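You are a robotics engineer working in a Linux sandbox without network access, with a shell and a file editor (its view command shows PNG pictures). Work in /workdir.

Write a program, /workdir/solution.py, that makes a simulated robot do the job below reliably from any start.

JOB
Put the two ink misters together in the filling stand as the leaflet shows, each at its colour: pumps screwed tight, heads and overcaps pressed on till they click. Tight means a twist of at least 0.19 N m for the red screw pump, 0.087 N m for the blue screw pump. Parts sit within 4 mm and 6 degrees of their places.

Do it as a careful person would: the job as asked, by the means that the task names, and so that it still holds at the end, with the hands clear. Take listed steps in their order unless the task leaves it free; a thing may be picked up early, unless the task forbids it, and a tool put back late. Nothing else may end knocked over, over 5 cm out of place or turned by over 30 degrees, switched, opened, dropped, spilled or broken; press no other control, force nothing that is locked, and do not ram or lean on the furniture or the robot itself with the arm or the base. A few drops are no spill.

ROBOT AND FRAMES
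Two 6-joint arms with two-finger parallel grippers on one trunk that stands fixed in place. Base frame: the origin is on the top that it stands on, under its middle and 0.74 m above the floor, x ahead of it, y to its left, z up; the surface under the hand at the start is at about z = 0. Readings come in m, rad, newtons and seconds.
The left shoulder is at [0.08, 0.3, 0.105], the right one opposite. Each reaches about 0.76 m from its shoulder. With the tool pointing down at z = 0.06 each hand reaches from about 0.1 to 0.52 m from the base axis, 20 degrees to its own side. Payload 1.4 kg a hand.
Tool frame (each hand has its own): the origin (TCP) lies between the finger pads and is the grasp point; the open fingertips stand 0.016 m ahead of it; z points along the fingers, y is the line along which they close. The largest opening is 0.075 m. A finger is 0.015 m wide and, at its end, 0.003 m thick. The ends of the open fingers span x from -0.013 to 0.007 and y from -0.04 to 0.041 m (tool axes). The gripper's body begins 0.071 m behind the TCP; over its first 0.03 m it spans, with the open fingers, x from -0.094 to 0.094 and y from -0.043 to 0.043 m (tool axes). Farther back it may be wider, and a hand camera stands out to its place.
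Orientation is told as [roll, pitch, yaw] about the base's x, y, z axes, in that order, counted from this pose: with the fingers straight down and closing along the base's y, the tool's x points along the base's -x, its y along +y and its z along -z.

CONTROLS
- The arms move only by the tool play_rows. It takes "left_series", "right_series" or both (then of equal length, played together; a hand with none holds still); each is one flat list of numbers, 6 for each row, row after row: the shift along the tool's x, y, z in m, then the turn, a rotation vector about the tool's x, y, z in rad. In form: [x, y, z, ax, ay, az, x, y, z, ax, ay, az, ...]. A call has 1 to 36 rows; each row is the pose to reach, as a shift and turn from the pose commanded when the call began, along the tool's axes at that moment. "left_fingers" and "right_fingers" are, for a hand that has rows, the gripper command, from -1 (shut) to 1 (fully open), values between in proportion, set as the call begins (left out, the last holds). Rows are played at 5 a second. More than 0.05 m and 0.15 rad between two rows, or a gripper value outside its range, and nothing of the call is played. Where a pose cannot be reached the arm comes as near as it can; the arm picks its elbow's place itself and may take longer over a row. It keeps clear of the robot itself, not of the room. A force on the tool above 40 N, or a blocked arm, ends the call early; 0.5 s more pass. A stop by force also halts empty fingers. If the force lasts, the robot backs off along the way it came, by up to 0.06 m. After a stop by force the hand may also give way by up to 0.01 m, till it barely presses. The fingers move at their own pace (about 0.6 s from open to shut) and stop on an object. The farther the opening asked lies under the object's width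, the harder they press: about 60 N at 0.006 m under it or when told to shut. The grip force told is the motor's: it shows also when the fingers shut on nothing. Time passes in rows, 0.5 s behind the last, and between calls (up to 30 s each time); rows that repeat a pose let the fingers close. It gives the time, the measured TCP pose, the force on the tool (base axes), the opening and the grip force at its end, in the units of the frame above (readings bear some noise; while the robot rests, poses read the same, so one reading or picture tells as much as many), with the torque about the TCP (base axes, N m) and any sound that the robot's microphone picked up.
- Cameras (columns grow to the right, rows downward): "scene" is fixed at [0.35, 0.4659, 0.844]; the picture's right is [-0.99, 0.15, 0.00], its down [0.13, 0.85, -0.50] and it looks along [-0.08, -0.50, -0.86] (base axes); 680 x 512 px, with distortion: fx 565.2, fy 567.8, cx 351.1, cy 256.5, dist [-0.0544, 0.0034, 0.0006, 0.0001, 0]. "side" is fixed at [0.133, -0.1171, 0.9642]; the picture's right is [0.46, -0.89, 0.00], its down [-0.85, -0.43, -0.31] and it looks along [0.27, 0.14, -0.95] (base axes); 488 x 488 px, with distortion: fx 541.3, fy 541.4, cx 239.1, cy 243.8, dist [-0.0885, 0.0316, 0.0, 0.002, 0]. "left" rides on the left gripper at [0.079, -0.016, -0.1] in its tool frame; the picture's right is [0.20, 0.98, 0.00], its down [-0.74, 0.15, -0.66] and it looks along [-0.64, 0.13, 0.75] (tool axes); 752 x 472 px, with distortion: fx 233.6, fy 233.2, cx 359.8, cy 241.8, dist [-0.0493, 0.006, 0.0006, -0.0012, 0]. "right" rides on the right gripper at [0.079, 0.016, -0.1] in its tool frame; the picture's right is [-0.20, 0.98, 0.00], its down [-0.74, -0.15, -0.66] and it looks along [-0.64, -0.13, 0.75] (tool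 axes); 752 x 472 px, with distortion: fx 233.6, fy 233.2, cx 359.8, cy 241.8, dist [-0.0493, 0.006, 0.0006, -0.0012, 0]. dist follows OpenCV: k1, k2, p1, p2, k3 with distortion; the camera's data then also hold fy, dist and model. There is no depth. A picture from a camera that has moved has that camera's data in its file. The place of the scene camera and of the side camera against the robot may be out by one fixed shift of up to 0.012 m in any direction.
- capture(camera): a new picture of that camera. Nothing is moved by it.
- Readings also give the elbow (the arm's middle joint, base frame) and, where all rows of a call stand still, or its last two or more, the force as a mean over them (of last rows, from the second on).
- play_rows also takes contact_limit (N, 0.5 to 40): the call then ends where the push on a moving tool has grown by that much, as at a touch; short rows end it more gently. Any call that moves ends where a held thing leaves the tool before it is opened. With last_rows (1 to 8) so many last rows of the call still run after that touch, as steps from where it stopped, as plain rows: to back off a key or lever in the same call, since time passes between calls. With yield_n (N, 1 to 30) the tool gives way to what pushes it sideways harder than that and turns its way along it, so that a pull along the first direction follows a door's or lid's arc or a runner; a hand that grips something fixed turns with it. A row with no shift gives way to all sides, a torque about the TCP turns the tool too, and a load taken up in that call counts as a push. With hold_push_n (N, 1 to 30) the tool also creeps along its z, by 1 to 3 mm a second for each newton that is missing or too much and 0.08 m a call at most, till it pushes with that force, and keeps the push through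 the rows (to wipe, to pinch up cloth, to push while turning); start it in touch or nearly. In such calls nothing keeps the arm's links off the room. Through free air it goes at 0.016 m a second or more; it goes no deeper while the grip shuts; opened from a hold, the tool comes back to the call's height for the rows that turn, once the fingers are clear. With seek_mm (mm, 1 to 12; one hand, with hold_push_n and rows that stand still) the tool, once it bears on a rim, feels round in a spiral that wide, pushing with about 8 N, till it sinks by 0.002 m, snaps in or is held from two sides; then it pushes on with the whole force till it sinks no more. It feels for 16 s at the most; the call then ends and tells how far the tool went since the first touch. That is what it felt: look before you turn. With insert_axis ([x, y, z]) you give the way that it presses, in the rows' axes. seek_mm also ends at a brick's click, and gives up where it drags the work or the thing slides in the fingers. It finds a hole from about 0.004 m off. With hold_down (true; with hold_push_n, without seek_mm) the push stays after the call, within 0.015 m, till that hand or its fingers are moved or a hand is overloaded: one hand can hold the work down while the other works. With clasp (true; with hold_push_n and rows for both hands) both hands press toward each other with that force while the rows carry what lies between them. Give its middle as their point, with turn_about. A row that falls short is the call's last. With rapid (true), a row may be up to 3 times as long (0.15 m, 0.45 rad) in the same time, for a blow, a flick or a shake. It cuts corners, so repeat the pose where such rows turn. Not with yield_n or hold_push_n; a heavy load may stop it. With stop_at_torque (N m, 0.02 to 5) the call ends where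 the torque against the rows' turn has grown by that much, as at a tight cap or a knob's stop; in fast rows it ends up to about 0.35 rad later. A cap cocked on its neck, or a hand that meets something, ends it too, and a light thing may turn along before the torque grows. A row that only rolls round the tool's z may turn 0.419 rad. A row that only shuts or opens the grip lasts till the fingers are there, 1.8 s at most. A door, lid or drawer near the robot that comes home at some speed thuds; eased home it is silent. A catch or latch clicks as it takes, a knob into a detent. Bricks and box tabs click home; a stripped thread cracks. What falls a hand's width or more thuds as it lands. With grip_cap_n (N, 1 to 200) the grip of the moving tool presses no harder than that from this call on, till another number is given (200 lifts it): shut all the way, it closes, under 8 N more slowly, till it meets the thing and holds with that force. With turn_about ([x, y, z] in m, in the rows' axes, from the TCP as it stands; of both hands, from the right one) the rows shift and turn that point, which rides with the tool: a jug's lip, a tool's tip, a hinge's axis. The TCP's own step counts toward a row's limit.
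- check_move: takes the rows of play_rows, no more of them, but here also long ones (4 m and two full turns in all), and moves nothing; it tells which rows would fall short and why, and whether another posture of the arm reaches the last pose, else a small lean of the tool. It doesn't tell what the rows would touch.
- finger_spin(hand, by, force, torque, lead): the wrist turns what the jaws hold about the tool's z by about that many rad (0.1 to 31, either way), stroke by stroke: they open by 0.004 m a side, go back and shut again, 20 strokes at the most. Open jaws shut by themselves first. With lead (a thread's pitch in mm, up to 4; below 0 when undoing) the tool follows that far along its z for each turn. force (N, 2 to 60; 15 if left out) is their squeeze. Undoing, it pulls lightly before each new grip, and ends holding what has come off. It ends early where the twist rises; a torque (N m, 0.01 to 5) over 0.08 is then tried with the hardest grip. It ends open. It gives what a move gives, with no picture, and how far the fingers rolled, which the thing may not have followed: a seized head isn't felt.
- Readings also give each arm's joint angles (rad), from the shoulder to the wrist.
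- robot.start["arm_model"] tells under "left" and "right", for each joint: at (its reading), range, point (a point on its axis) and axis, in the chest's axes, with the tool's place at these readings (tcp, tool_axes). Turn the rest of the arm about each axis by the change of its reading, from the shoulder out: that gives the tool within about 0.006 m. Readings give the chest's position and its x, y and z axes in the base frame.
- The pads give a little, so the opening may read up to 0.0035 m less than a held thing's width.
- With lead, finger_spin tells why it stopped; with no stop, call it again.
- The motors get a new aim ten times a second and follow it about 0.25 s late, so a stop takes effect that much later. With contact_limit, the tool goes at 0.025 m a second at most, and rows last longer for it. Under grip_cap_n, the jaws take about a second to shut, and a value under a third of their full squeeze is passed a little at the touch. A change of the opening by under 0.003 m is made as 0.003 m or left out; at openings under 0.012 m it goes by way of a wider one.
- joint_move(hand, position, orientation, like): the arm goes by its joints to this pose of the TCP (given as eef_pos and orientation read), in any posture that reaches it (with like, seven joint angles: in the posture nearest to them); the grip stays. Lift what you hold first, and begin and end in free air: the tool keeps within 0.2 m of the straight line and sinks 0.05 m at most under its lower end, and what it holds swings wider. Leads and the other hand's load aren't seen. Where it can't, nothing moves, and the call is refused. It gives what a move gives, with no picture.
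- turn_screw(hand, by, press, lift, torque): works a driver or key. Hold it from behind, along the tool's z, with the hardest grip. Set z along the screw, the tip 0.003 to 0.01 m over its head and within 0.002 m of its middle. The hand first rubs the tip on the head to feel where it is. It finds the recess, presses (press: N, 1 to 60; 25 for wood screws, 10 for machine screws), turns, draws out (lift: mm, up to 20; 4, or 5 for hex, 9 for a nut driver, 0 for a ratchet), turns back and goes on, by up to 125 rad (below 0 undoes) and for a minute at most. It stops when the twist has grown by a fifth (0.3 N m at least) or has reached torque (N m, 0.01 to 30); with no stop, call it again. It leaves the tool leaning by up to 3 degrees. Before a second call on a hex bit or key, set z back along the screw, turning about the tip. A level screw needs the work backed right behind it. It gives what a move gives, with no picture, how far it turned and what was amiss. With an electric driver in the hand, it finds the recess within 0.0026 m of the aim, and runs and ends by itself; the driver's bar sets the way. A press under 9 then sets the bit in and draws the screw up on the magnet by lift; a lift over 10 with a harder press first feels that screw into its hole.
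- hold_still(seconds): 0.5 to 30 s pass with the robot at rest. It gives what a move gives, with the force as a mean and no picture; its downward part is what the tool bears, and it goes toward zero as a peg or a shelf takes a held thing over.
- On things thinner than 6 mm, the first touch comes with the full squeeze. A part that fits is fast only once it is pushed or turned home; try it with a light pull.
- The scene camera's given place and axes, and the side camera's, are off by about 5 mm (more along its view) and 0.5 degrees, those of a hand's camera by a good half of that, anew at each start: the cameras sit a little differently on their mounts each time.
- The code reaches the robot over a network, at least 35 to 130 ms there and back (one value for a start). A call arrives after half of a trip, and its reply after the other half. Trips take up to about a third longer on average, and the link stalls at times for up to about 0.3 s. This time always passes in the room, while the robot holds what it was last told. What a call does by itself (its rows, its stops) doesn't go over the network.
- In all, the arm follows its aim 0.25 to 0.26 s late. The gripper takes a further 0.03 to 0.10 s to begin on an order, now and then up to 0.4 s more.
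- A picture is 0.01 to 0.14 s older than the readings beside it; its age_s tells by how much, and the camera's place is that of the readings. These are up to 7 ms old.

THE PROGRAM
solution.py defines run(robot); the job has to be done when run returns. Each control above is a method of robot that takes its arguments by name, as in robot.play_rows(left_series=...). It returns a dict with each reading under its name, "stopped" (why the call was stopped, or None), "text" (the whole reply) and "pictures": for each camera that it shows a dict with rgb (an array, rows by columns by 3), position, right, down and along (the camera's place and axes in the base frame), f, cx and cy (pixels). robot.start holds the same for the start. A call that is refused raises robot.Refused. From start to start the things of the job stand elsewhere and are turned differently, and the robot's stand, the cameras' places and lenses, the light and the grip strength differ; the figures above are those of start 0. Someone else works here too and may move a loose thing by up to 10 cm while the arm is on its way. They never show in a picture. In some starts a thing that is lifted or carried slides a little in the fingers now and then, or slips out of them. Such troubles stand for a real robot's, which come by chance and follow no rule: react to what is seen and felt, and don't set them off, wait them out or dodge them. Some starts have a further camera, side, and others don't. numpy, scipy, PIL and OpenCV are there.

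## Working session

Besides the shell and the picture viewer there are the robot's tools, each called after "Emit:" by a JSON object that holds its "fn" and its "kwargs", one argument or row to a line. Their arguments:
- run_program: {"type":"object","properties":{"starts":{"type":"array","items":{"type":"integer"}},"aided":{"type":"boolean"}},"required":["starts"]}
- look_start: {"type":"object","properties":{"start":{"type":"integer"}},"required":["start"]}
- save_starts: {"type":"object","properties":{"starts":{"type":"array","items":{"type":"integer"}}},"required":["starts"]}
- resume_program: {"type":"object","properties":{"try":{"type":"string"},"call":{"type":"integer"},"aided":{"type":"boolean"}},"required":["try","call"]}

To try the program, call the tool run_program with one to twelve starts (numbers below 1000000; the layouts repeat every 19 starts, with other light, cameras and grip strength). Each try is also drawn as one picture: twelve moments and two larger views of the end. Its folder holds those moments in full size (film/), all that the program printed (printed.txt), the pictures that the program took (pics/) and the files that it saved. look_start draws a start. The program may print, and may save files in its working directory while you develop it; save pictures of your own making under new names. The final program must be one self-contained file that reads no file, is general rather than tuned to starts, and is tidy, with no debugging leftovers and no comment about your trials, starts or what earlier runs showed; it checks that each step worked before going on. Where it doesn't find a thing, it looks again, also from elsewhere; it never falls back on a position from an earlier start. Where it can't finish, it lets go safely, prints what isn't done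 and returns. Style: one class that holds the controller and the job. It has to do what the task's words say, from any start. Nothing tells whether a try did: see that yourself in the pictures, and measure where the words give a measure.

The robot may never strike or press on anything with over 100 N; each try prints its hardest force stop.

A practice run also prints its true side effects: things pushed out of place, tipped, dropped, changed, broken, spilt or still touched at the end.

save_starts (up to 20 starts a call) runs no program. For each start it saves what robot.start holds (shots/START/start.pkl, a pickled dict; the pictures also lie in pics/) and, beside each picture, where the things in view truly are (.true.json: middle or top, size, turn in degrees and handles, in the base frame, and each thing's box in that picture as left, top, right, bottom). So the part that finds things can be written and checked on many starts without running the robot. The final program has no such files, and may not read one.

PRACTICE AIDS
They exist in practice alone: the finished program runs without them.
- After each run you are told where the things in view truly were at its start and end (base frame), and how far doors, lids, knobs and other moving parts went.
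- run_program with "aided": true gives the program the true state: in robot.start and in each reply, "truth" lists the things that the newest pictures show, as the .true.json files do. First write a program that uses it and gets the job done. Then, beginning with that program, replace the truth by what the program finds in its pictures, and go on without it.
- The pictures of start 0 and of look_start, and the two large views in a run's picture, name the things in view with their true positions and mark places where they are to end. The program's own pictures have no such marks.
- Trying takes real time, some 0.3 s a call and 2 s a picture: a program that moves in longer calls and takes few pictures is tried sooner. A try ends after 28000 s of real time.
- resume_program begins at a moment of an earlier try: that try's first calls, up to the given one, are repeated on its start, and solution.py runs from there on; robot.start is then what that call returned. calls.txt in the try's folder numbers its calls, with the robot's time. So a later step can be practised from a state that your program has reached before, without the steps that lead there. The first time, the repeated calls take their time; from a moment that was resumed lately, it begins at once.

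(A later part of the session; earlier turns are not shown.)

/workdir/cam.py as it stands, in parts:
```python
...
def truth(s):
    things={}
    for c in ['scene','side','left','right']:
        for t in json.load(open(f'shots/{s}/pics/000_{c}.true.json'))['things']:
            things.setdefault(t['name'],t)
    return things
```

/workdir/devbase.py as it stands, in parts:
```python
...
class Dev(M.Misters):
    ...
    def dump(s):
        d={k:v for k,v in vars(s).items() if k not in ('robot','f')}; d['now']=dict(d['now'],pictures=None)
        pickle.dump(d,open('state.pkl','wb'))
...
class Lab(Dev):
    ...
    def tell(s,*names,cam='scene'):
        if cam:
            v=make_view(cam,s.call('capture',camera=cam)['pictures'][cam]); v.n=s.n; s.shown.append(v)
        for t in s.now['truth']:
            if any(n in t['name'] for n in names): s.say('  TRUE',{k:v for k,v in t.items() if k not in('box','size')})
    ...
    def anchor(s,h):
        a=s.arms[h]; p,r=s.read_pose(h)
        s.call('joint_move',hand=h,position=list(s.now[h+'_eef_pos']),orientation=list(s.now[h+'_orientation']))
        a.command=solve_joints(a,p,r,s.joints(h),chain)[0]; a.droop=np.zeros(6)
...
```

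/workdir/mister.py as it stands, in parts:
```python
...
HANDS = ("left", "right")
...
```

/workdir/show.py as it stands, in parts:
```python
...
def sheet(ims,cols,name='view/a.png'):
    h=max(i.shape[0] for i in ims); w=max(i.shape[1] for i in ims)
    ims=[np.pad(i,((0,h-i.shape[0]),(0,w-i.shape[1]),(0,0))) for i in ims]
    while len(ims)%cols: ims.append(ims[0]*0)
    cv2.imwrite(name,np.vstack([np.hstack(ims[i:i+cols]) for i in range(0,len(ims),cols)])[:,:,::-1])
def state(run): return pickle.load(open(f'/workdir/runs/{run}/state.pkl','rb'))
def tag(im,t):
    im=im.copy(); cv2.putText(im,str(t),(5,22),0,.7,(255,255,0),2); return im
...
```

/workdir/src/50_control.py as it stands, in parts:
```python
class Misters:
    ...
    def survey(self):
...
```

```bash
cd /workdir && cat src/50_control.py && cat devbase.py && cat show.py && cat cam.py
```

```text
class Misters:
    """The controller of the two arms and the job that it does."""

    def __init__(self, robot):
        self.robot = robot
        self.now = dict(robot.start)
        self.arms = {hand: make_arm(robot.start, hand) for hand in HANDS}
        for hand, arm in self.arms.items():
            arm.command, arm.play = self.joints(hand), np.zeros(6)

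    # ------------------------------------------------------------ readings

    def call(self, name, **arguments):
        reply = getattr(self.robot, name)(**arguments)
        self.now.update(reply)
        return reply

    def read_pose(self, hand):
        roll, pitch, yaw = self.now[hand + "_orientation"]
        return np.array(self.now[hand + "_eef_pos"]), about(2, yaw) @ about(1, pitch) @ about(0, roll) @ DOWN

    def joints(self, hand):
        coarse = np.array(self.now[hand + "_joint angles"])[JOINTS]
        return (coarse + solve_joints(self.arms[hand], *self.read_pose(hand), coarse, chain, 2)[0]) / 2

    def pose(self, hand):
        return true_chain(self.arms[hand], self.joints(hand), self.arms[hand].play)[:2]

    # ------------------------------------------------------------ motion

    def play(self, paths, fingers=None, **options):
        """Plays rows of joint commands, {hand: rows}; the shorter path waits at its end."""
        count = max(len(rows) for rows in paths.values())
        for first in range(0, count, 36):
            arguments = {hand + "_fingers": value for hand, value in (fingers or {}).items()}
            for hand, rows in paths.items():
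                arm = self.arms[hand]
                rows = np.asarray(rows)[np.minimum(np.arange(first, min(first + 36, count)), len(rows) - 1)]
                rows = np.clip(rows, arm.limits[:, 0] + 0.004, arm.limits[:, 1] - 0.004)
                (p0, r0), (p, r) = chain(arm, arm.command)[:2], chain(arm, rows)[:2]
                arguments[hand + "_series"] = np.c_[(p - p0) @ r0, turn_of(r0.T @ r)].ravel().tolist()
                arm.command = rows[-1]
            reply = self.call("play_rows", **arguments, **options)
            for hand in paths:
                arm = self.arms[hand]
                if reply["stopped"]:
                    arm.command = self.joints(hand)
                arm.play = np.tanh((arm.command - self.joints(hand)) / 0.004)
            if reply["stopped"]:
                break
        return reply

    def rows_through(self, hand, stations, step=0.035):
        """Rows from the present command through joint stations, at most step (m) apart."""
        arm = self.arms[hand]
        stations = np.vstack([arm.command, stations])
        blend = np.linspace(0, 1, 11)[1:, None]
        dense = np.vstack([stations[:1]] + [a + (b - a) * blend for a, b in zip(stations, stations[1:])])
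        p, r = chain(arm, dense)[:2]
        lengths = np.maximum(np.linalg.norm(np.diff(p, axis=0), axis=1) / step,
                             np.linalg.norm(turn_of(r[1:] @ inverse(r[:-1])), axis=1) / min(0.12, 6 * step))
        marks = np.r_[0, np.cumsum(lengths + 1e-9)]
        wanted = np.linspace(0, marks[-1], int(marks[-1]) + 2)[1:]
        return np.stack([np.interp(wanted, marks, dense[:, i]) for i in range(6)], 1)

    def line(self, hand, p, r, start=None):
        """Joint stations along a straight line of the tool."""
        arm = self.arms[hand]
        start = arm.command if start is None else start
        p0, r0 = true_chain(arm, start)[:2]
        swing = turn_of(r @ r0.T)
        parts = np.linspace(0, 1, 2 + int(np.linalg.norm(p - p0) / 0.01 + np.linalg.norm(swing) / 0.1))[1:, None]
        end = solve_joints(arm, p, r)[0]
        return solve_joints(arm, p0 + (p - p0) * parts, turn(swing * parts) @ r0, start + (end - start) * parts)[0]

    def settle(self, hand, stations=None, vigour=1.8, step=0.035):
        """Goes through the stations and shakes off the joints' friction at the last one."""
        arm = self.arms[hand]
        rows = np.zeros((0, 6)) if stations is None else self.rows_through(hand, stations, step)
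        goal = rows[-1] if len(rows) else arm.command
        fading = np.repeat(np.linspace(vigour, 0.6, 9) * (-1) ** np.arange(9), 2)
        reply = self.play({hand: np.vstack([rows, goal + fading[:, None] * SHAKE, goal])})
        arm.command, arm.play = self.joints(hand), np.zeros(6)
        return reply

    def glide(self, hand, p, r, step=0.008, **options):
        """A straight move that leads every joint by its friction."""
        arm = self.arms[hand]
        start = self.joints(hand)
        stations = self.line(hand, p, r, start)
        count = 2 + int(np.linalg.norm(p - true_chain(arm, start)[0]) / step
                        + np.abs(stations[-1] - start).max() / 0.06)
        marks, stations = np.linspace(0, 1, len(stations) + 1), np.vstack([start, stations])
        rows = np.stack([np.interp(np.linspace(0, 1, count + 1), marks, stations[:, i]) for i in range(6)], 1)
        lead = FRICTION * np.tanh(np.diff(rows, axis=0) * count / 0.004)
        return self.play({hand: np.vstack([rows[1:] + lead, rows[-1] + 0.7 * lead[-1]])}, **options)

    def grip(self, hand, opening, force=200, rows=5):
        value = float(np.clip(opening / 0.0375 - 1, -1, 1))
        self.play({hand: [self.arms[hand].command] * rows}, {hand: value}, grip_cap_n=force)
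        return self.now[hand + "_opening"]

    # ------------------------------------------------------------ seeing

    def look(self, hand, free=True):
        """A picture from a hand, its camera placed by the arm's calibration and by the board's grid."""
        arm = self.arms[hand]
        view = make_view(hand, self.call("capture", camera=hand)["pictures"][hand])
        p, r = self.read_pose(hand)
        shot = Record(q=self.joints(hand), play=arm.play, mount_t=(view.t - p) @ r, mount_r=r.T @ view.r)
        expected_t, expected_r, j = camera_pose(arm, shot)
        spread = j @ arm.spread @ j.T + POSE_NOISE * (4 if free else 25)
        doubt = np.sqrt(np.diag(spread))
        lines, plain = grid_lines(view)
        view.t, view.r = expected_t, expected_r
        information = fit_grid(view, lines, plain, spread) if doubt[:3].max() < 0.0015 else None
        if information is None:
            if search_grid(view, lines, plain, 2.5 * doubt[3:5].max(), min(2.5 * doubt[5], 0.78)) > 6:
                information = fit_grid(view, lines, plain, spread + 25 * POSE_NOISE)
        if information is not None:
            miss = np.r_[view.t - expected_t, turn_of(view.r @ expected_r.T)]
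            total = spread + np.linalg.inv(information + np.eye(6))
            view.surprise = miss @ np.linalg.solve(total, miss)
            if view.surprise > 40:
                information = None
        view.gauged = information is not None
        if not view.gauged:
            view.t, view.r = expected_t, expected_r
        elif free:
            shot.t, shot.r, shot.information = view.t, view.r, information
            arm.shots.append(shot)
            calibrate(arm)
        view.shot, view.opening, view.miss = shot, self.now[hand + "_opening"], np.r_[view.t - expected_t, turn_of(view.r @ expected_r.T)]
        return view

    def tool_in(self, view):
        """The pose of the tool that carried the camera of this view."""
        e = self.arms[view.camera].errors
        r = view.r @ (turn(e[33:]) @ view.shot.mount_r).T
        return view.t - r @ (view.shot.mount_t + e[30:33]), r

    def survey_stations(self, hand):
        side = 1 if hand == "left" else -1
        for x, y, z, heading, lean, lean_heading in SURVEY:
            yield solve_joints(self.arms[hand], [x, side * y, z], hand_pose(side * heading, lean, side * lean_heading),
                               model=chain)[0]

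    def survey(self):
        rise = {}
        for hand, arm in self.arms.items():
            p, r = self.read_pose(hand)
            rise[hand] = self.rows_through(hand, solve_joints(arm, p + [[0, 0, 0.025], [-0.08, 0, 0.04]], r, model=chain)[0])
        self.play(rise)
        views = []
        for stations in zip(*(self.survey_stations(hand) for hand in HANDS)):
            self.play({hand: np.vstack([self.rows_through(hand, [q]), q, q]) for hand, q in zip(HANDS, stations)})
            views += [self.look(hand) for hand in HANDS]
        return views

import sys,pickle,time,json,os
sys.path.insert(0,'/workdir')
import mister as M
from mister import *
np.set_printoptions(precision=2,suppress=True,linewidth=200)
KNOWN=('time_s','chest','taken')+tuple(h+'_'+k for h in HANDS for k in ('eef','ori','force','mo','op','grip','joint','elb','mean'))+('left joints allow','right joints allow')
class Dev(M.Misters):
    def __init__(s,robot):
        s.f=open('log.txt','w'); s.n=0; s.calls=[]; s.shown=[]
        super().__init__(robot)
    def say(s,*a): print(*a,file=s.f,flush=True)
    def call(s,name,**k):
        r=super().call(name,**k); s.n+=1
        s.calls.append((name,k,{a:b for a,b in r.items() if a!='pictures'}))
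        extra=[l for l in r['text'].split('\n') if not l.startswith(KNOWN)]
        if extra or r['stopped']: s.say('  [%d %s]'%(s.n,name),r['stopped'],extra)
        return r
    def look(s,h,*a,**k):
        v=super().look(h,*a,**k); v.n=s.n; v.truth=s.now.get('truth'); s.shown.append(v)
        if getattr(s,'chatty',1): s.say('  look',s.n,h,v.gauged,getattr(v,'hits',None),'%.0f'%getattr(v,'surprise',-1),v.miss[:3]*1000,np.degrees(v.miss[3:]))
        return v
    def true(s,name):
        for t in s.now['truth']:
            if t['name']==name: return t
    def dump(s):
        d={k:v for k,v in vars(s).items() if k not in ('robot','f')}; d['now']=dict(d['now'],pictures=None)
        pickle.dump(d,open('state.pkl','wb'))
    def restore(s,path):
        d=pickle.load(open(path,'rb')); d['shown']=[]; d['calls']=[]; vars(s).update(d)
def resume(robot,path,cls=Dev):
    s=cls.__new__(cls); s.robot=robot; s.f=open('log.txt','w'); s.restore('/workdir/runs/'+path+'/state.pkl'); return s

class Lab(Dev):
    W=np.zeros(3)
    def best(s,h,p,lean=0.0,heads=np.arange(-3.1,3.1,0.1),lh=None):
        q,room=solve_joints(s.arms[h],np.array(p),hand_pose(heads,lean,lh)); k=room.argmax()
        s.say('  reach',h,p,'ok heads',heads[room>0.03]); return heads[k]
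    def go(s,h,p,r,settle=False,step=0.035):
        q,room=solve_joints(s.arms[h],np.array(p),r)
        if room<0: s.say('UNREACHABLE',h,p); raise RuntimeError('reach')
        st=s.line(h,np.array(p),r)
        if settle: s.settle(h,st,step=step)
        else: s.play({h:np.vstack([s.rows_through(h,st,step),q,q])})
        s.rep(h,p,r)
    def rep(s,h,p=None,r=None):
        p1,r1=s.pose(h)
        s.say('  at',s.n,h,p1*1000,*(() if p is None else ('err',(p1-p)*1000,np.degrees(turn_of(r1@r.T)))),'F',s.now[h+'_force'],'M',s.now[h+'_moment'],'op',s.now[h+'_opening'],s.now[h+'_grip_force'])
    def tell(s,*names,cam='scene'):
        if cam:
            v=make_view(cam,s.call('capture',camera=cam)['pictures'][cam]); v.n=s.n; s.shown.append(v)
        for t in s.now['truth']:
            if any(n in t['name'] for n in names): s.say('  TRUE',{k:v for k,v in t.items() if k not in('box','size')})
    def bias(s,h,q,w):
        p,_,pts,ax=true_chain(s.arms[h],q); return apply(inverse(jacobian(p,pts,ax)),w)/np.array([80,80,80,10,10,10.])
    def sync(s,*hs):
        s.now.update(s.robot.start)
        for h in hs: s.arms[h].command=s.joints(h)
    def yaws(s,h,c='red'):
        s.chatty=0; s.look(h,False)
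        s.say('  Y',[(t['name'].split()[-1],t['yaw'],t['tilt'],t['foot_top_z'][1],t['centre'][:2]) for t in s.now['truth'] if c+' s' in t['name'] and 'head' not in t['name'] or 'stand' in t['name']])
    def anchor(s,h):
        a=s.arms[h]; p,r=s.read_pose(h)
        s.call('joint_move',hand=h,position=list(s.now[h+'_eef_pos']),orientation=list(s.now[h+'_orientation']))
        a.command=solve_joints(a,p,r,s.joints(h),chain)[0]; a.droop=np.zeros(6)
    def shake(s,h,centre,mask=1):
        a=s.arms[h]; f=np.linspace(1,0.15,26)*(-1)**np.arange(26)
        s.play({h:np.vstack([s.rows_through(h,[centre]),centre+f[:,None]*np.array([.022,.05,-.054,.05,.048,.044])*mask,centre])}); a.play=a.play*(1-np.asarray(mask))
    def place(s,h,goal,tol=0.001,via=None):
        a=s.arms[h]
        if via is not None: s.play({h:s.rows_through(h,via)})
        for k in range(3):
            s.shake(h,goal+a.droop); miss=goal-s.joints(h); a.droop=a.droop+0.7*miss
            e=true_chain(a,goal)[0]-s.pose(h)[0]; s.say('   place',e*1000)
            if np.linalg.norm(e)<tol: break
    def trim(s,h,point,target,tol=0.0003):
        """point (tool frame) is to reach target when joint 2 alone moves on"""
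        a=s.arms[h]
        for k in range(5):
            q=s.joints(h); p,r,pts,ax=true_chain(a,q,a.play); x=p+r@point
            d=np.linalg.solve(jacobian(x,pts,ax)[:3][:,[1,3,4]],target-x)
            e=np.linalg.norm(d[1:])*0.19; s.say('   trim',d*1000,'%.2f'%(e*1000))
            if e<tol or k==4: break
            c=a.command.copy(); c[3:5]=q[3:5]+d[1:]+a.droop[3:5]; s.shake(h,c,np.array([0,0,0,1,1,0]))
            a.droop[3:5]+=0.5*(q[3:5]+d[1:]-s.joints(h)[3:5])
        return d[0]
    def swing(s,h,angle,rate=0.006):
        a=s.arms[h]; q=s.joints(h); c=a.command.copy(); c[1]=q[1]+a.droop[1]+np.sign(angle)*0.017+angle
        n=2+int(abs(c[1]-a.command[1])/rate); s.play({h:a.command+(c-a.command)*np.linspace(0,1,n+1)[1:,None]})
import sys,pickle,numpy as np,cv2
def sheet(ims,cols,name='view/a.png'):
    h=max(i.shape[0] for i in ims); w=max(i.shape[1] for i in ims)
    ims=[np.pad(i,((0,h-i.shape[0]),(0,w-i.shape[1]),(0,0))) for i in ims]
    while len(ims)%cols: ims.append(ims[0]*0)
    cv2.imwrite(name,np.vstack([np.hstack(ims[i:i+cols]) for i in range(0,len(ims),cols)])[:,:,::-1])
def state(run): return pickle.load(open(f'/workdir/runs/{run}/state.pkl','rb'))
def tag(im,t):
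    im=im.copy(); cv2.putText(im,str(t),(5,22),0,.7,(255,255,0),2); return im
def bright(im): return (255*(im/255.)**0.7).astype(np.uint8)
from mister import project,sample,unit,UP
def plane(v,o,ex,ey,xr,yr,px=8,step=5):
    xs=np.arange(xr[0],xr[1],1/px); ys=np.arange(yr[1],yr[0],-1/px)
    P=np.asarray(o)+(xs[None,:,None]*np.asarray(ex)+ys[:,None,None]*np.asarray(ey))/1000
    uv=project(v,P).astype(np.float32); im=bright(cv2.remap(v.rgb,uv,None,cv2.INTER_CUBIC)); ov=im.copy()
    for x in range(int(np.ceil(xr[0]/step))*step,xr[1],step):
        c=int(round((x-xr[0])*px)); cv2.line(ov,(c,0),(c,len(ys)),(255,255,0) if x%(2*step)==0 else (0,255,255),1)
    for y in range(int(np.ceil(yr[0]/step))*step,yr[1],step):
        c=int(round((yr[1]-y)*px)); cv2.line(ov,(0,c),(len(xs),c),(255,255,0) if y%(2*step)==0 else (0,255,255),1)
    im=cv2.addWeighted(im,.75,ov,.25,0)
    for x in range(int(np.ceil(xr[0]/step/2))*step*2,xr[1],step*2): cv2.putText(im,str(x),(int((x-xr[0])*px),12),0,.4,(0,0,0),1)
    for y in range(int(np.ceil(yr[0]/step/2))*step*2,yr[1],step*2): cv2.putText(im,str(y),(0,int((yr[1]-y)*px)),0,.4,(0,0,0),1)
    return im
def elev(v,o,xr,yr,px=8):
    return plane(v,o,unit(np.cross(np.asarray(o)-v.t,UP)),UP,xr,yr,px)
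import numpy as np, cv2, pickle, json
def project(p, P):
    P=np.atleast_2d(P)-p['position']
    z=P@p['along']; x=P@p['right']/z; y=P@p['down']/z
    k1,k2,p1,p2,k3=p['dist']
    r2=x*x+y*y; g=1+k1*r2+k2*r2*r2+k3*r2**3
    xd=x*g+2*p1*x*y+p2*(r2+2*x*x); yd=y*g+p1*(r2+2*y*y)+2*p2*x*y
    return np.stack([p['f']*xd+p['cx'],p['fy']*yd+p['cy']],-1)
def load(s): return pickle.load(open(f'shots/{s}/start.pkl','rb'))
def truth(s):
    things={}
    for c in ['scene','side','left','right']:
        for t in json.load(open(f'shots/{s}/pics/000_{c}.true.json'))['things']:
            things.setdefault(t['name'],t)
    return things
```

View /workdir/start0/pics/000_scene.png

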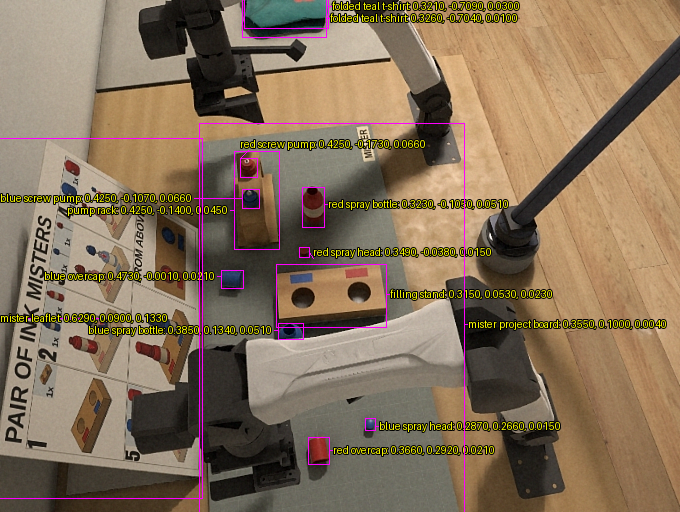

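```bash
cd /workdir && ls runs && cat solution.py && python3 -c "
import cam
for k,t in cam.truth(0).items(): print({a:b for a,b in t.items() if a!='box'})
"; ls shots/0 shots/0/pics
```

```text
002_start0
003_start0
003_start3
004_start1
005_start1
006_start0
006_start11
006_start12
007_start0
008_start0
009_start0
010_start0
011_start0
012_start0
013_start0
014_start0
015_start0
016_start0
017_start0
017_start2
017_start5
018_start0
019_start0
020_start0
021_start0
022_start0
import sys; sys.path.insert(0,'/workdir')
from devbase import *
def run(robot):
    b=resume(robot,'015_start0',Lab); b.chatty=0
    W=np.array([-0.005,0,0])
    try:
        h='left'; a=b.arms[h]; H=np.array([0.2700,0.0622,0.0])+W
        tip=np.array([0.004,0,0.016])
        def Q(hd,z): 
            r=hand_pose(hd,0.2); return solve_joints(a,H+[0,0,z]-r@tip,r)[0]
        b.go(h,H+[0,0,0.15],hand_pose(-1.6,0.26)); b.anchor(h); b.go(h,H+[0,0,0.15],hand_pose(0,0.26)); h1=0.1; z=0.1055
        for N,F in ((0,0),(12,200),(20,200),(26,200),(32,200),(26,30),(26,20),(36,200)):
            b.place(h,Q(0.1,z),0.0015,[Q(x,z) for x in np.linspace(h1,0.1,6)])
            if F: b.grip(h,0,F,6)
            q=b.joints(h); lead=a.droop+(N>0)*0.017*np.array([0,1,1,0,0,0]); c=q+b.bias(h,q,[0,0,-N,0,0,0])+lead
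            p,r=b.pose(h); b.say('grip',b.now[h+'_opening'],b.now[h+'_grip_force'],(p+r@tip-H)*1000)
            b.play({h:np.vstack([b.rows_through(h,[c],0.01),c,c])}); out=[]
            for h0,h1 in ((0.1,-0.3),(-0.3,-0.7),(-0.7,-1.1),(-1.1,-1.5)):
                qs=Q(np.linspace(h0,h1,7)[1:],z-0.002*(N>0))
                b.play({h:qs+b.bias(h,qs,[0,0,-N,0,0,0])+lead}); p,r=b.pose(h); out.append([b.now[h+'_force'][2],b.now[h+'_moment'][2]*100,(a.command-b.joints(h))[5]*1000,(p+r@tip)[2]*1000,b.now[h+'_opening']*1000])
            b.say(N,F,np.array(out).T.round(0).astype(int).tolist()); b.yaws(h,'red')
            b.play({h:b.rows_through(h,[b.joints(h)],0.01)})
            b.grip(h,0.04,200,3)
    finally: b.dump()
{'name': 'filling stand', 'centre': [0.315, 0.053, 0.023], 'size': [0.17, 0.08, 0.03], 'yaw': -2.0, 'tilt': 0, 'foot_top_z': [0.008, 0.038]}
{'name': 'red spray bottle', 'centre': [0.323, -0.105, 0.051], 'size': [0.035, 0.035, 0.086], 'yaw': 79.0, 'tilt': 0, 'foot_top_z': [0.008, 0.094]}
{'name': 'blue spray bottle', 'centre': [0.385, 0.134, 0.051], 'size': [0.035, 0.035, 0.086], 'yaw': -104.0, 'tilt': 0, 'foot_top_z': [0.008, 0.094]}
{'name': 'red screw pump', 'centre': [0.425, -0.173, 0.066], 'size': [0.027, 0.027, 0.093], 'yaw': -90.0, 'tilt': 0, 'foot_top_z': [0.019, 0.112]}
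{'name': 'red spray head', 'centre': [0.349, -0.038, 0.015], 'size': [0.014, 0.014, 0.013], 'yaw': -115.0, 'tilt': 0, 'foot_top_z': [0.008, 0.021]}
{'name': 'red overcap', 'centre': [0.366, 0.292, 0.021], 'size': [0.026, 0.026, 0.031], 'yaw': -88.0, 'tilt': 90, 'foot_top_z': [0.008, 0.034]}
{'name': 'blue screw pump', 'centre': [0.425, -0.107, 0.066], 'size': [0.027, 0.027, 0.093], 'yaw': -90.0, 'tilt': 0, 'foot_top_z': [0.019, 0.112]}
{'name': 'blue spray head', 'centre': [0.287, 0.266, 0.015], 'size': [0.014, 0.014, 0.013], 'yaw': 109.0, 'tilt': 0, 'foot_top_z': [0.008, 0.021]}
{'name': 'blue overcap', 'centre': [0.473, -0.001, 0.021], 'size': [0.026, 0.026, 0.031], 'yaw': 166.0, 'tilt': 90, 'foot_top_z': [0.008, 0.034]}
{'name': 'pump rack', 'centre': [0.425, -0.14, 0.045], 'size': [0.15, 0.07, 0.074], 'yaw': -90.0, 'tilt': 0, 'foot_top_z': [0.008, 0.082]}
{'name': 'mister project board', 'centre': [0.355, 0.1, 0.004], 'size': [0.84, 0.34, 0.008], 'yaw': -90.0, 'tilt': 0, 'foot_top_z': [0.0, 0.008]}
{'name': 'mister leaflet', 'centre': [0.629, 0.09, 0.133], 'size': [0.42, 0.193, 0.265], 'yaw': -91.0, 'tilt': 0, 'foot_top_z': [0.0, 0.265]}
{'name': 'folded teal t-shirt', 'centre': [0.326, -0.704, 0.01], 'size': [0.18, 0.199, 0.02], 'yaw': -91.0, 'tilt': 0, 'foot_top_z': [-0.002, 0.022]}
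shots/0:
pics
start.pkl

shots/0/pics:
000_left.json
000_left.png
000_left.true.json
000_right.json
000_right.png
000_right.true.json
000_scene.json
000_scene.png
000_scene.true.json
000_side.json
000_side.png
000_side.true.json
```

```bash
cd /workdir && python3 -c "
from show import *
s=state('006_start0'); V=s['views']
sheet([tag(cv2.resize(v.rgb,None,fx=.66,fy=.66,interpolation=cv2.INTER_AREA),i) for i,v in enumerate(V)],4)
print(len(V)); print([k for k in s])
"; cat runs/006_start0/calls.txt | tail -5
```

```text
16
['n', 'calls', 'shown', 'now', 'arms', 'views']
21 19.8 s capture
22 19.9 s capture
23 21.7 s play_rows
24 21.8 s capture
25 21.9 s capture
```

View /workdir/view/a.png

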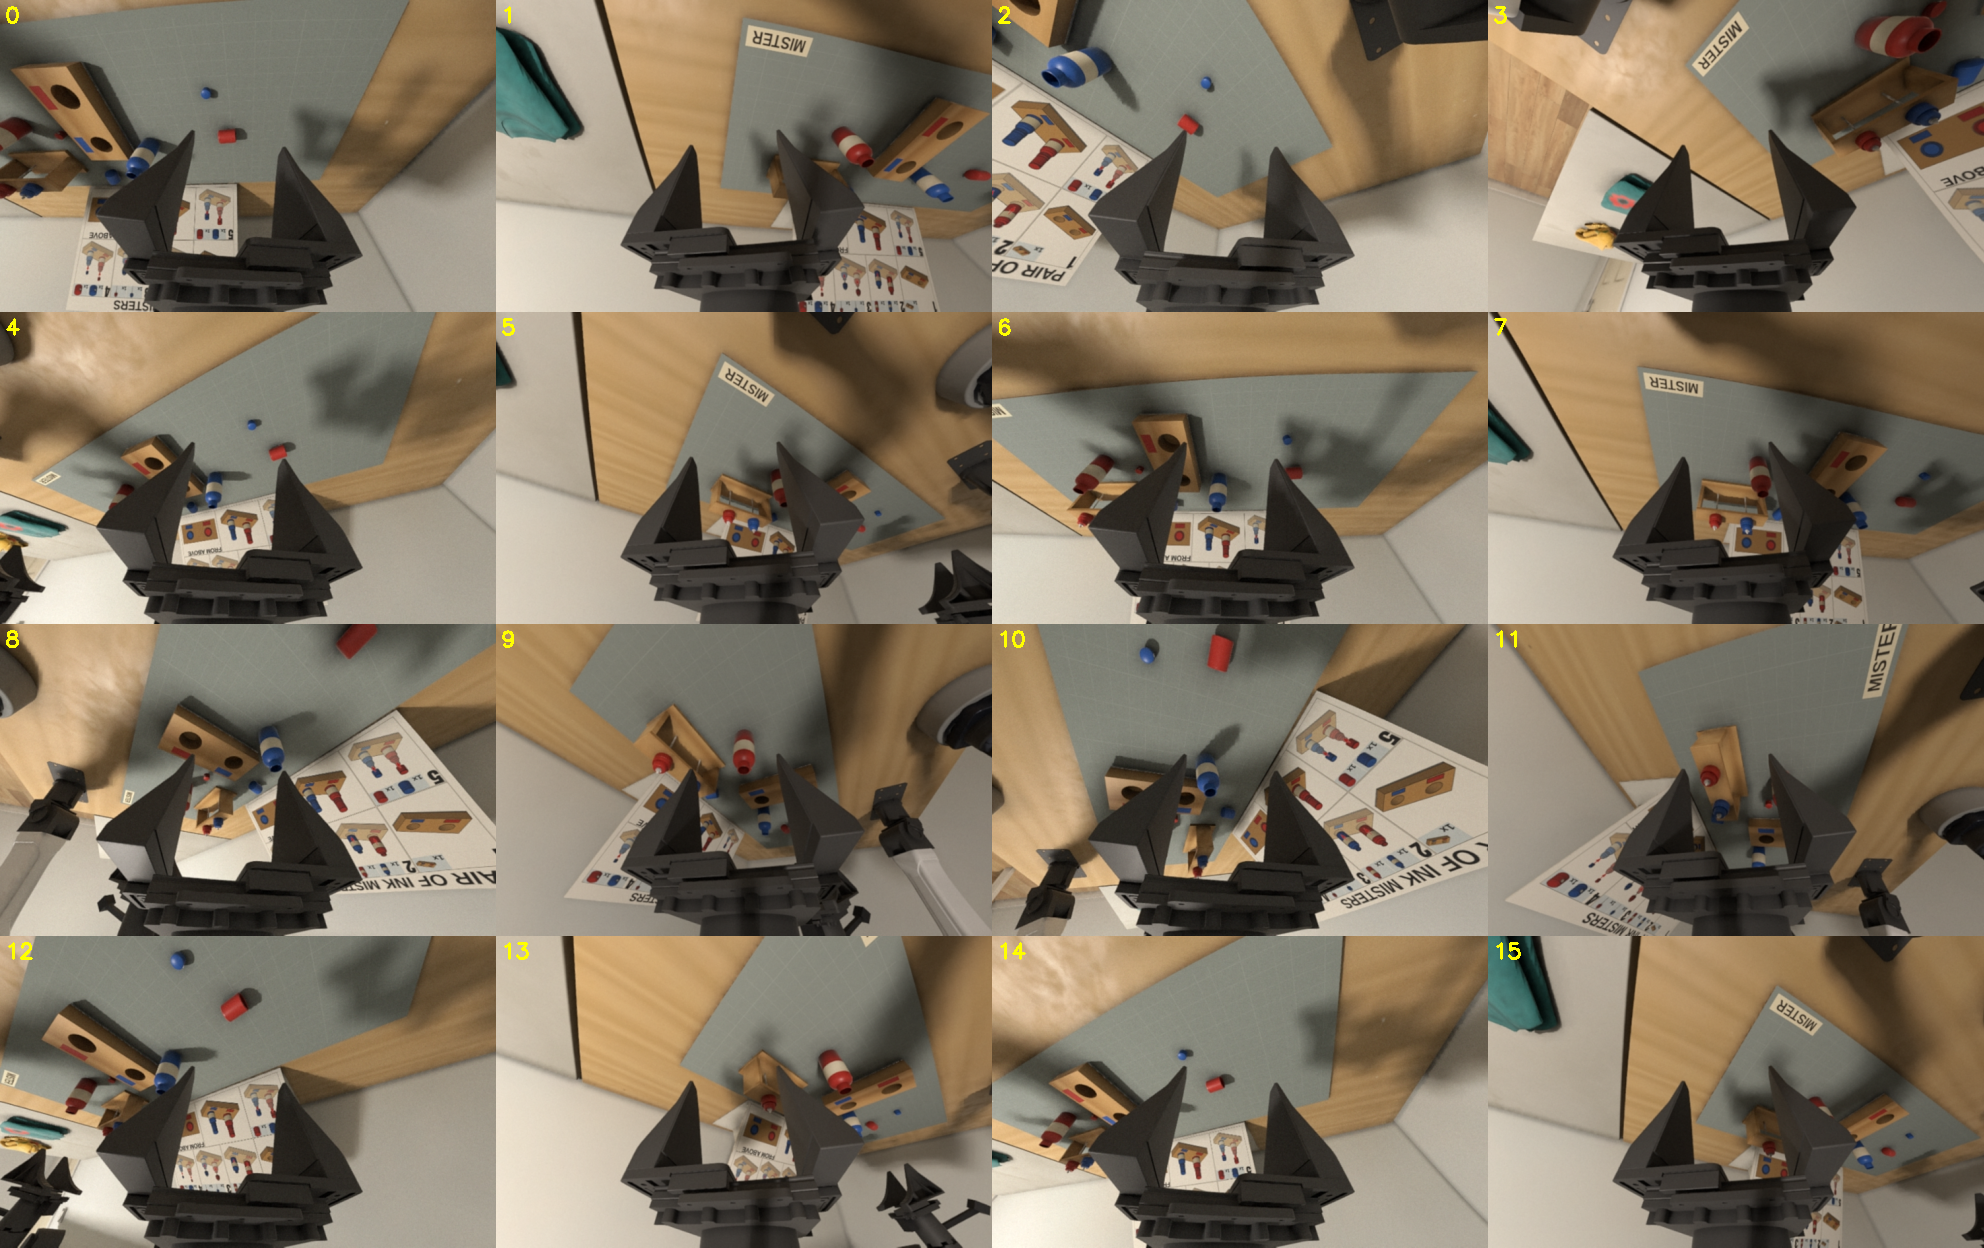

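```bash
cd /workdir && cat > solution.py <<'EOF'
import sys; sys.path.insert(0,'/workdir')
from devbase import *
def run(robot):
    b=Lab(robot)
    try:
        for h in HANDS: b.anchor(h)
        b.views=b.survey()
        b.tell('xxx')
    finally: b.dump()
EOF
python3 -c "
import cam,numpy as np
for s in range(19):
    T=cam.truth(s); print(s,len(T),[ (k[0]+k.split()[-1][0:2],t['tilt']) for k,t in T.items() if 'cap' in k or 'head' in k])
"
```

```text
0 13 [('rhe', 0), ('rov', 90), ('bhe', 0), ('bov', 90)]
1 12 [('rhe', 0), ('rov', 90), ('bhe', 0), ('bov', 90)]
2 13 [('rhe', 0), ('rov', 90), ('bhe', 0), ('bov', 0)]
3 12 [('rhe', 0), ('rov', 0), ('bhe', 0), ('bov', 90)]
4 13 [('rhe', 0), ('rov', 90), ('bhe', 0), ('bov', 90)]
5 12 [('rhe', 0), ('rov', 90), ('bhe', 0), ('bov', 90)]
6 12 [('rhe', 0), ('rov', 90), ('bhe', 0), ('bov', 90)]
7 12 [('rhe', 0), ('rov', 90), ('bhe', 0), ('bov', 90)]
8 12 [('rhe', 0), ('rov', 0), ('bhe', 0), ('bov', 90)]
9 13 [('rhe', 0), ('rov', 90), ('bhe', 0), ('bov', 90)]
10 13 [('rhe', 0), ('rov', 90), ('bhe', 0), ('bov', 90)]
11 12 [('rhe', 0), ('rov', 90), ('bhe', 0), ('bov', 90)]
12 13 [('rhe', 0), ('rov', 90), ('bhe', 0), ('bov', 90)]
13 12 [('rhe', 0), ('rov', 90), ('bhe', 0), ('bov', 90)]
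14 12 [('rhe', 0), ('rov', 90), ('bhe', 0), ('bov', 90)]
15 12 [('rhe', 0), ('rov', 0), ('bhe', 0), ('bov', 90)]
16 13 [('rhe', 0), ('rov', 0), ('bhe', 0), ('bov', 90)]
17 12 [('rhe', 0), ('rov', 90), ('bhe', 0), ('bov', 90)]
18 12 [('rhe', 0), ('rov', 90), ('bhe', 0), ('bov', 90)]
```

Emit:
{"fn": "run_program", "kwargs": {
  "starts": [1,2,3,4,5,6,7,8],
  "aided": true
}}

```text
start 1: the program ran to its end; ended at 25 s after 28 calls; force stops 0; side effects: none; picture: runs/023_start1/film.png
truly, at the start (base frame, m): filling stand middle [0.327, 0.037, 0.023], turned 106.0 degrees; red spray bottle middle [0.474, -0.098, 0.051], turned 9.0 degrees; blue spray bottle middle [0.459, 0.044, 0.051], turned -99.0 degrees; red screw pump middle [0.425, -0.223, 0.066], turned -90.0 degrees; red spray head middle [0.305, -0.118, 0.015], turned -69.0 degrees; red overcap middle [0.366, 0.247, 0.021], turned 118.0 degrees; blue screw pump middle [0.425, -0.157, 0.066], turned -90.0 degrees; blue spray head middle [0.38, 0.203, 0.015], turned 24.0 degrees; blue overcap middle [0.456, -0.041, 0.021], turned 136.0 degrees; pump rack middle [0.425, -0.19, 0.045], turned -90.0 degrees; mister project board middle [0.355, 0.05, 0.004], turned -90.0 degrees; mister leaflet middle [0.625, 0.05, 0.133], turned -90.0 degrees
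truly, at the end (base frame, m): filling stand middle [0.327, 0.037, 0.023], turned 106.0 degrees; red spray bottle middle [0.474, -0.098, 0.051], turned 9.0 degrees; blue spray bottle middle [0.459, 0.044, 0.051], turned -99.0 degrees; red screw pump middle [0.425, -0.223, 0.066], turned -90.0 degrees; red spray head middle [0.305, -0.118, 0.015], turned -69.0 degrees; red overcap middle [0.366, 0.247, 0.021], turned 118.0 degrees; blue screw pump middle [0.425, -0.157, 0.066], turned -90.0 degrees; blue spray head middle [0.38, 0.203, 0.015], turned 24.0 degrees; blue overcap middle [0.456, -0.041, 0.021], turned 136.0 degrees; pump rack middle [0.425, -0.19, 0.045], turned -90.0 degrees; mister project board middle [0.355, 0.05, 0.004], turned -90.0 degrees; folded teal t-shirt middle [0.321, -0.759, 0.03], turned -89.0 degrees; folded teal t-shirt middle [0.326, -0.754, 0.01], turned -91.0 degrees

start 2: the program ran to its end; ended at 24 s after 28 calls; force stops 0; side effects: none; picture: runs/023_start2/film.png
truly, at the start (base frame, m): filling stand middle [0.291, 0.074, 0.023], turned 150.0 degrees; red spray bottle middle [0.455, 0.09, 0.051], turned -100.0 degrees; blue spray bottle middle [0.35, 0.264, 0.051], turned 82.0 degrees; red screw pump middle [0.425, -0.173, 0.066], turned -90.0 degrees; red spray head middle [0.282, -0.033, 0.015], turned -62.0 degrees; red overcap middle [0.367, 0.323, 0.021], turned 123.0 degrees; blue screw pump middle [0.425, -0.107, 0.066], turned -90.0 degrees; blue spray head middle [0.289, 0.206, 0.015], turned 41.0 degrees; blue overcap middle [0.455, 0.02, 0.024], turned -90.0 degrees; pump rack middle [0.425, -0.14, 0.045], turned -90.0 degrees; mister project board middle [0.355, 0.1, 0.004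], turned -90.0 degrees; mister leaflet middle [0.625, 0.1, 0.133], turned -90.0 degrees; folded teal t-shirt middle [0.326, -0.704, 0.01], turned -91.0 degrees; folded teal t-shirt middle [0.321, -0.709, 0.03], turned -89.0 degrees
truly, at the end (base frame, m): filling stand middle [0.291, 0.074, 0.023], turned 150.0 degrees; red spray bottle middle [0.455, 0.09, 0.051], turned -100.0 degrees; blue spray bottle middle [0.35, 0.264, 0.051], turned 82.0 degrees; red screw pump middle [0.425, -0.173, 0.066], turned -90.0 degrees; red spray head middle [0.282, -0.033, 0.015], turned -62.0 degrees; red overcap middle [0.367, 0.323, 0.021], turned 123.0 degrees; blue screw pump middle [0.425, -0.107, 0.066], turned -90.0 degrees; blue spray head middle [0.289, 0.206, 0.015], turned 41.0 degrees; blue overcap middle [0.455, 0.02, 0.024], turned -90.0 degrees; pump rack middle [0.425, -0.14, 0.045], turned -90.0 degrees; mister project board middle [0.355, 0.1, 0.004], turned -90.0 degrees; folded teal t-shirt middle [0.321, -0.709, 0.03], turned -89.0 degrees; folded teal t-shirt middle [0.326, -0.704, 0.01], turned -91.0 degrees; mister leaflet middle [0.625, 0.1, 0.133], turned -90.0 degrees

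start 3: the program ran to its end; ended at 24 s after 28 calls; force stops 0; side effects: none; picture: runs/023_start3/film.png
truly, at the start (base frame, m): filling stand middle [0.295, -0.027, 0.023], turned 88.0 degrees; red spray bottle middle [0.452, 0.161, 0.051], turned -93.0 degrees; blue spray bottle middle [0.393, 0.195, 0.051], turned 165.0 degrees; red screw pump middle [0.425, -0.273, 0.066], turned -90.0 degrees; red spray head middle [0.294, -0.166, 0.015], turned -176.0 degrees; red overcap middle [0.335, 0.2, 0.024], turned -90.0 degrees; blue screw pump middle [0.425, -0.207, 0.066], turned -90.0 degrees; blue spray head middle [0.33, 0.112, 0.015], turned -114.0 degrees; blue overcap middle [0.397, -0.045, 0.021], turned 1.0 degrees; pump rack middle [0.425, -0.24, 0.045], turned -90.0 degrees; mister project board middle [0.355, 0.0, 0.004], turned -90.0 degrees; mister leaflet middle [0.625, 0.0, 0.133], turned -90.0 degrees
truly, at the end (base frame, m): filling stand middle [0.295, -0.027, 0.023], turned 88.0 degrees; red spray bottle middle [0.452, 0.161, 0.051], turned -93.0 degrees; blue spray bottle middle [0.393, 0.195, 0.051], turned 165.0 degrees; red screw pump middle [0.425, -0.273, 0.066], turned -90.0 degrees; red spray head middle [0.294, -0.166, 0.015], turned -176.0 degrees; red overcap middle [0.335, 0.2, 0.024], turned -90.0 degrees; blue screw pump middle [0.425, -0.207, 0.066], turned -90.0 degrees; blue spray head middle [0.33, 0.112, 0.015], turned -114.0 degrees; blue overcap middle [0.397, -0.045, 0.021], turned 1.0 degrees; pump rack middle [0.425, -0.24, 0.045], turned -90.0 degrees; mister project board middle [0.355, 0.0, 0.004], turned -90.0 degrees

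start 4: the program ran to its end; ended at 25 s after 28 calls; force stops 0; side effects: none; picture: runs/023_start4/film.png
truly, at the start (base frame, m): filling stand middle [0.275, 0.1, 0.023], turned -90.0 degrees; red spray bottle middle [0.401, 0.299, 0.051], turned -66.0 degrees; blue spray bottle middle [0.333, 0.106, 0.051], turned 1.0 degrees; red screw pump middle [0.375, -0.173, 0.066], turned -90.0 degrees; red spray head middle [0.258, -0.068, 0.015], turned 2.0 degrees; red overcap middle [0.331, 0.306, 0.021], turned -93.0 degrees; blue screw pump middle [0.375, -0.107, 0.066], turned -90.0 degrees; blue spray head middle [0.283, 0.248, 0.015], turned -70.0 degrees; blue overcap middle [0.367, 0.0, 0.021], turned -53.0 degrees; pump rack middle [0.375, -0.14, 0.045], turned -90.0 degrees; mister project board middle [0.305, 0.1, 0.004], turned -90.0 degrees; mister leaflet middle [0.575, 0.1, 0.133], turned -90.0 degrees; folded teal t-shirt middle [0.276, -0.704, 0.01], turned -91.0 degrees; folded teal t-shirt middle [0.271, -0.709, 0.03], turned -89.0 degrees
truly, at the end (base frame, m): filling stand middle [0.275, 0.1, 0.023], turned -90.0 degrees; red spray bottle middle [0.401, 0.299, 0.051], turned -66.0 degrees; blue spray bottle middle [0.333, 0.106, 0.051], turned 1.0 degrees; red screw pump middle [0.375, -0.173, 0.066], turned -90.0 degrees; red spray head middle [0.258, -0.068, 0.015], turned 2.0 degrees; red overcap middle [0.331, 0.306, 0.021], turned -93.0 degrees; blue screw pump middle [0.375, -0.107, 0.066], turned -90.0 degrees; blue spray head middle [0.283, 0.248, 0.015], turned -70.0 degrees; blue overcap middle [0.367, 0.0, 0.021], turned -53.0 degrees; pump rack middle [0.375, -0.14, 0.045], turned -90.0 degrees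; mister project board middle [0.305, 0.1, 0.004], turned -90.0 degrees; folded teal t-shirt middle [0.271, -0.709, 0.03], turned -89.0 degrees; folded teal t-shirt middle [0.276, -0.704, 0.01], turned -91.0 degrees; mister leaflet middle [0.575, 0.1, 0.133], turned -90.0 degrees

start 5: the program ran to its end; ended at 25 s after 28 calls; force stops 0; side effects: none; picture: runs/023_start5/film.png
truly, at the start (base frame, m): filling stand middle [0.327, 0.043, 0.023], turned 150.0 degrees; red spray bottle middle [0.308, 0.205, 0.051], turned -89.0 degrees; blue spray bottle middle [0.446, 0.169, 0.051], turned -132.0 degrees; red screw pump middle [0.41, -0.266, 0.066], turned -85.0 degrees; red spray head middle [0.374, -0.13, 0.015], turned -52.0 degrees; red overcap middle [0.355, 0.173, 0.021], turned -1.0 degrees; blue screw pump middle [0.413, -0.197, 0.066], turned -90.0 degrees; blue spray head middle [0.28, 0.157, 0.015], turned 14.0 degrees; blue overcap middle [0.405, -0.09, 0.021], turned 176.0 degrees; pump rack middle [0.413, -0.23, 0.045], turned -90.0 degrees; mister project board middle [0.343, 0.01, 0.004], turned -90.0 degrees; mister leaflet middle [0.628, 0.012, 0.133], turned -91.0 degrees
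truly, at the end (base frame, m): filling stand middle [0.327, 0.043, 0.023], turned 150.0 degrees; red spray bottle middle [0.308, 0.205, 0.051], turned -89.0 degrees; blue spray bottle middle [0.446, 0.169, 0.051], turned -132.0 degrees; red screw pump middle [0.41, -0.266, 0.066], turned -85.0 degrees; red spray head middle [0.374, -0.13, 0.015], turned -52.0 degrees; red overcap middle [0.355, 0.173, 0.021], turned -1.0 degrees; blue screw pump middle [0.413, -0.197, 0.066], turned -90.0 degrees; blue spray head middle [0.28, 0.157, 0.015], turned 14.0 degrees; blue overcap middle [0.405, -0.09, 0.021], turned 176.0 degrees; pump rack middle [0.413, -0.23, 0.045], turned -90.0 degrees; mister project board middle [0.343, 0.01, 0.004], turned -90.0 degrees

start 6: the program ran to its end; ended at 23 s after 28 calls; force stops 0; side effects: none; picture: runs/023_start6/film.png
truly, at the start (base frame, m): filling stand middle [0.325, 0.0, 0.023], turned -90.0 degrees; red spray bottle middle [0.46, 0.023, 0.051], turned -136.0 degrees; blue spray bottle middle [0.399, 0.195, 0.051], turned -1.0 degrees; red screw pump middle [0.425, -0.273, 0.066], turned -90.0 degrees; red spray head middle [0.301, -0.163, 0.015], turned -24.0 degrees; red overcap middle [0.319, 0.176, 0.021], turned -30.0 degrees; blue screw pump middle [0.425, -0.207, 0.066], turned -90.0 degrees; blue spray head middle [0.338, 0.115, 0.015], turned 17.0 degrees; blue overcap middle [0.389, -0.054, 0.021], turned 5.0 degrees; pump rack middle [0.425, -0.24, 0.045], turned -90.0 degrees; mister project board middle [0.355, 0.0, 0.004], turned -90.0 degrees; mister leaflet middle [0.629, 0.02, 0.133], turned -89.0 degrees
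truly, at the end (base frame, m): filling stand middle [0.325, 0.0, 0.023], turned -90.0 degrees; red spray bottle middle [0.46, 0.023, 0.051], turned -136.0 degrees; blue spray bottle middle [0.399, 0.195, 0.051], turned -1.0 degrees; red screw pump middle [0.425, -0.273, 0.066], turned -90.0 degrees; red spray head middle [0.301, -0.163, 0.015], turned -24.0 degrees; red overcap middle [0.319, 0.176, 0.021], turned -30.0 degrees; blue screw pump middle [0.425, -0.207, 0.066], turned -90.0 degrees; blue spray head middle [0.338, 0.115, 0.015], turned 17.0 degrees; blue overcap middle [0.389, -0.054, 0.021], turned 5.0 degrees; pump rack middle [0.425, -0.24, 0.045], turned -90.0 degrees; mister project board middle [0.355, 0.0, 0.004], turned -90.0 degrees

start 7: the program ran to its end; ended at 25 s after 28 calls; force stops 0; side effects: none; picture: runs/023_start7/film.png
truly, at the start (base frame, m): filling stand middle [0.282, 0.013, 0.023], turned 76.0 degrees; red spray bottle middle [0.383, 0.049, 0.051], turned 1.0 degrees; blue spray bottle middle [0.381, -0.02, 0.051], turned -155.0 degrees; red screw pump middle [0.425, -0.273, 0.066], turned -90.0 degrees; red spray head middle [0.281, -0.13, 0.015], turned -114.0 degrees; red overcap middle [0.285, 0.179, 0.021], turned -167.0 degrees; blue screw pump middle [0.425, -0.207, 0.066], turned -90.0 degrees; blue spray head middle [0.325, 0.13, 0.015], turned -90.0 degrees; blue overcap middle [0.481, -0.041, 0.021], turned 166.0 degrees; pump rack middle [0.425, -0.24, 0.045], turned -90.0 degrees; mister project board middle [0.355, 0.0, 0.004], turned -90.0 degrees; mister leaflet middle [0.625, 0.0, 0.133], turned -90.0 degrees
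truly, at the end (base frame, m): filling stand middle [0.282, 0.013, 0.023], turned 76.0 degrees; red spray bottle middle [0.383, 0.049, 0.051], turned 1.0 degrees; blue spray bottle middle [0.381, -0.02, 0.051], turned -155.0 degrees; red screw pump middle [0.425, -0.273, 0.066], turned -90.0 degrees; red spray head middle [0.281, -0.13, 0.015], turned -114.0 degrees; red overcap middle [0.285, 0.179, 0.021], turned -167.0 degrees; blue screw pump middle [0.425, -0.207, 0.066], turned -90.0 degrees; blue spray head middle [0.325, 0.13, 0.015], turned -90.0 degrees; blue overcap middle [0.481, -0.041, 0.021], turned 166.0 degrees; pump rack middle [0.425, -0.24, 0.045], turned -90.0 degrees; mister project board middle [0.355, 0.0, 0.004], turned -90.0 degrees

start 8: the program ran to its end; ended at 25 s after 28 calls; force stops 0; side effects: none; picture: runs/023_start8/film.png
truly, at the start (base frame, m): filling stand middle [0.378, 0.035, 0.023], turned 136.0 degrees; red spray bottle middle [0.27, -0.188, 0.051], turned 120.0 degrees; blue spray bottle middle [0.389, 0.215, 0.051], turned -108.0 degrees; red screw pump middle [0.412, -0.262, 0.066], turned -86.0 degrees; red spray head middle [0.317, -0.119, 0.015], turned -94.0 degrees; red overcap middle [0.326, 0.211, 0.024], turned -90.0 degrees; blue screw pump middle [0.414, -0.196, 0.066], turned -90.0 degrees; blue spray head middle [0.355, 0.156, 0.015], turned -60.0 degrees; blue overcap middle [0.462, -0.088, 0.021], turned 82.0 degrees; pump rack middle [0.414, -0.229, 0.045], turned -90.0 degrees; mister project board middle [0.345, 0.011, 0.004], turned -90.0 degrees; mister leaflet middle [0.625, 0.0, 0.133], turned -90.0 degrees
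truly, at the end (base frame, m): filling stand middle [0.378, 0.035, 0.023], turned 136.0 degrees; red spray bottle middle [0.27, -0.188, 0.051], turned 120.0 degrees; blue spray bottle middle [0.389, 0.215, 0.051], turned -108.0 degrees; red screw pump middle [0.412, -0.262, 0.066], turned -86.0 degrees; red spray head middle [0.317, -0.119, 0.015], turned -94.0 degrees; red overcap middle [0.326, 0.211, 0.024], turned -90.0 degrees; blue screw pump middle [0.414, -0.196, 0.066], turned -90.0 degrees; pump rack middle [0.414, -0.229, 0.045], turned -90.0 degrees; mister project board middle [0.345, 0.011, 0.004], turned -90.0 degrees
```

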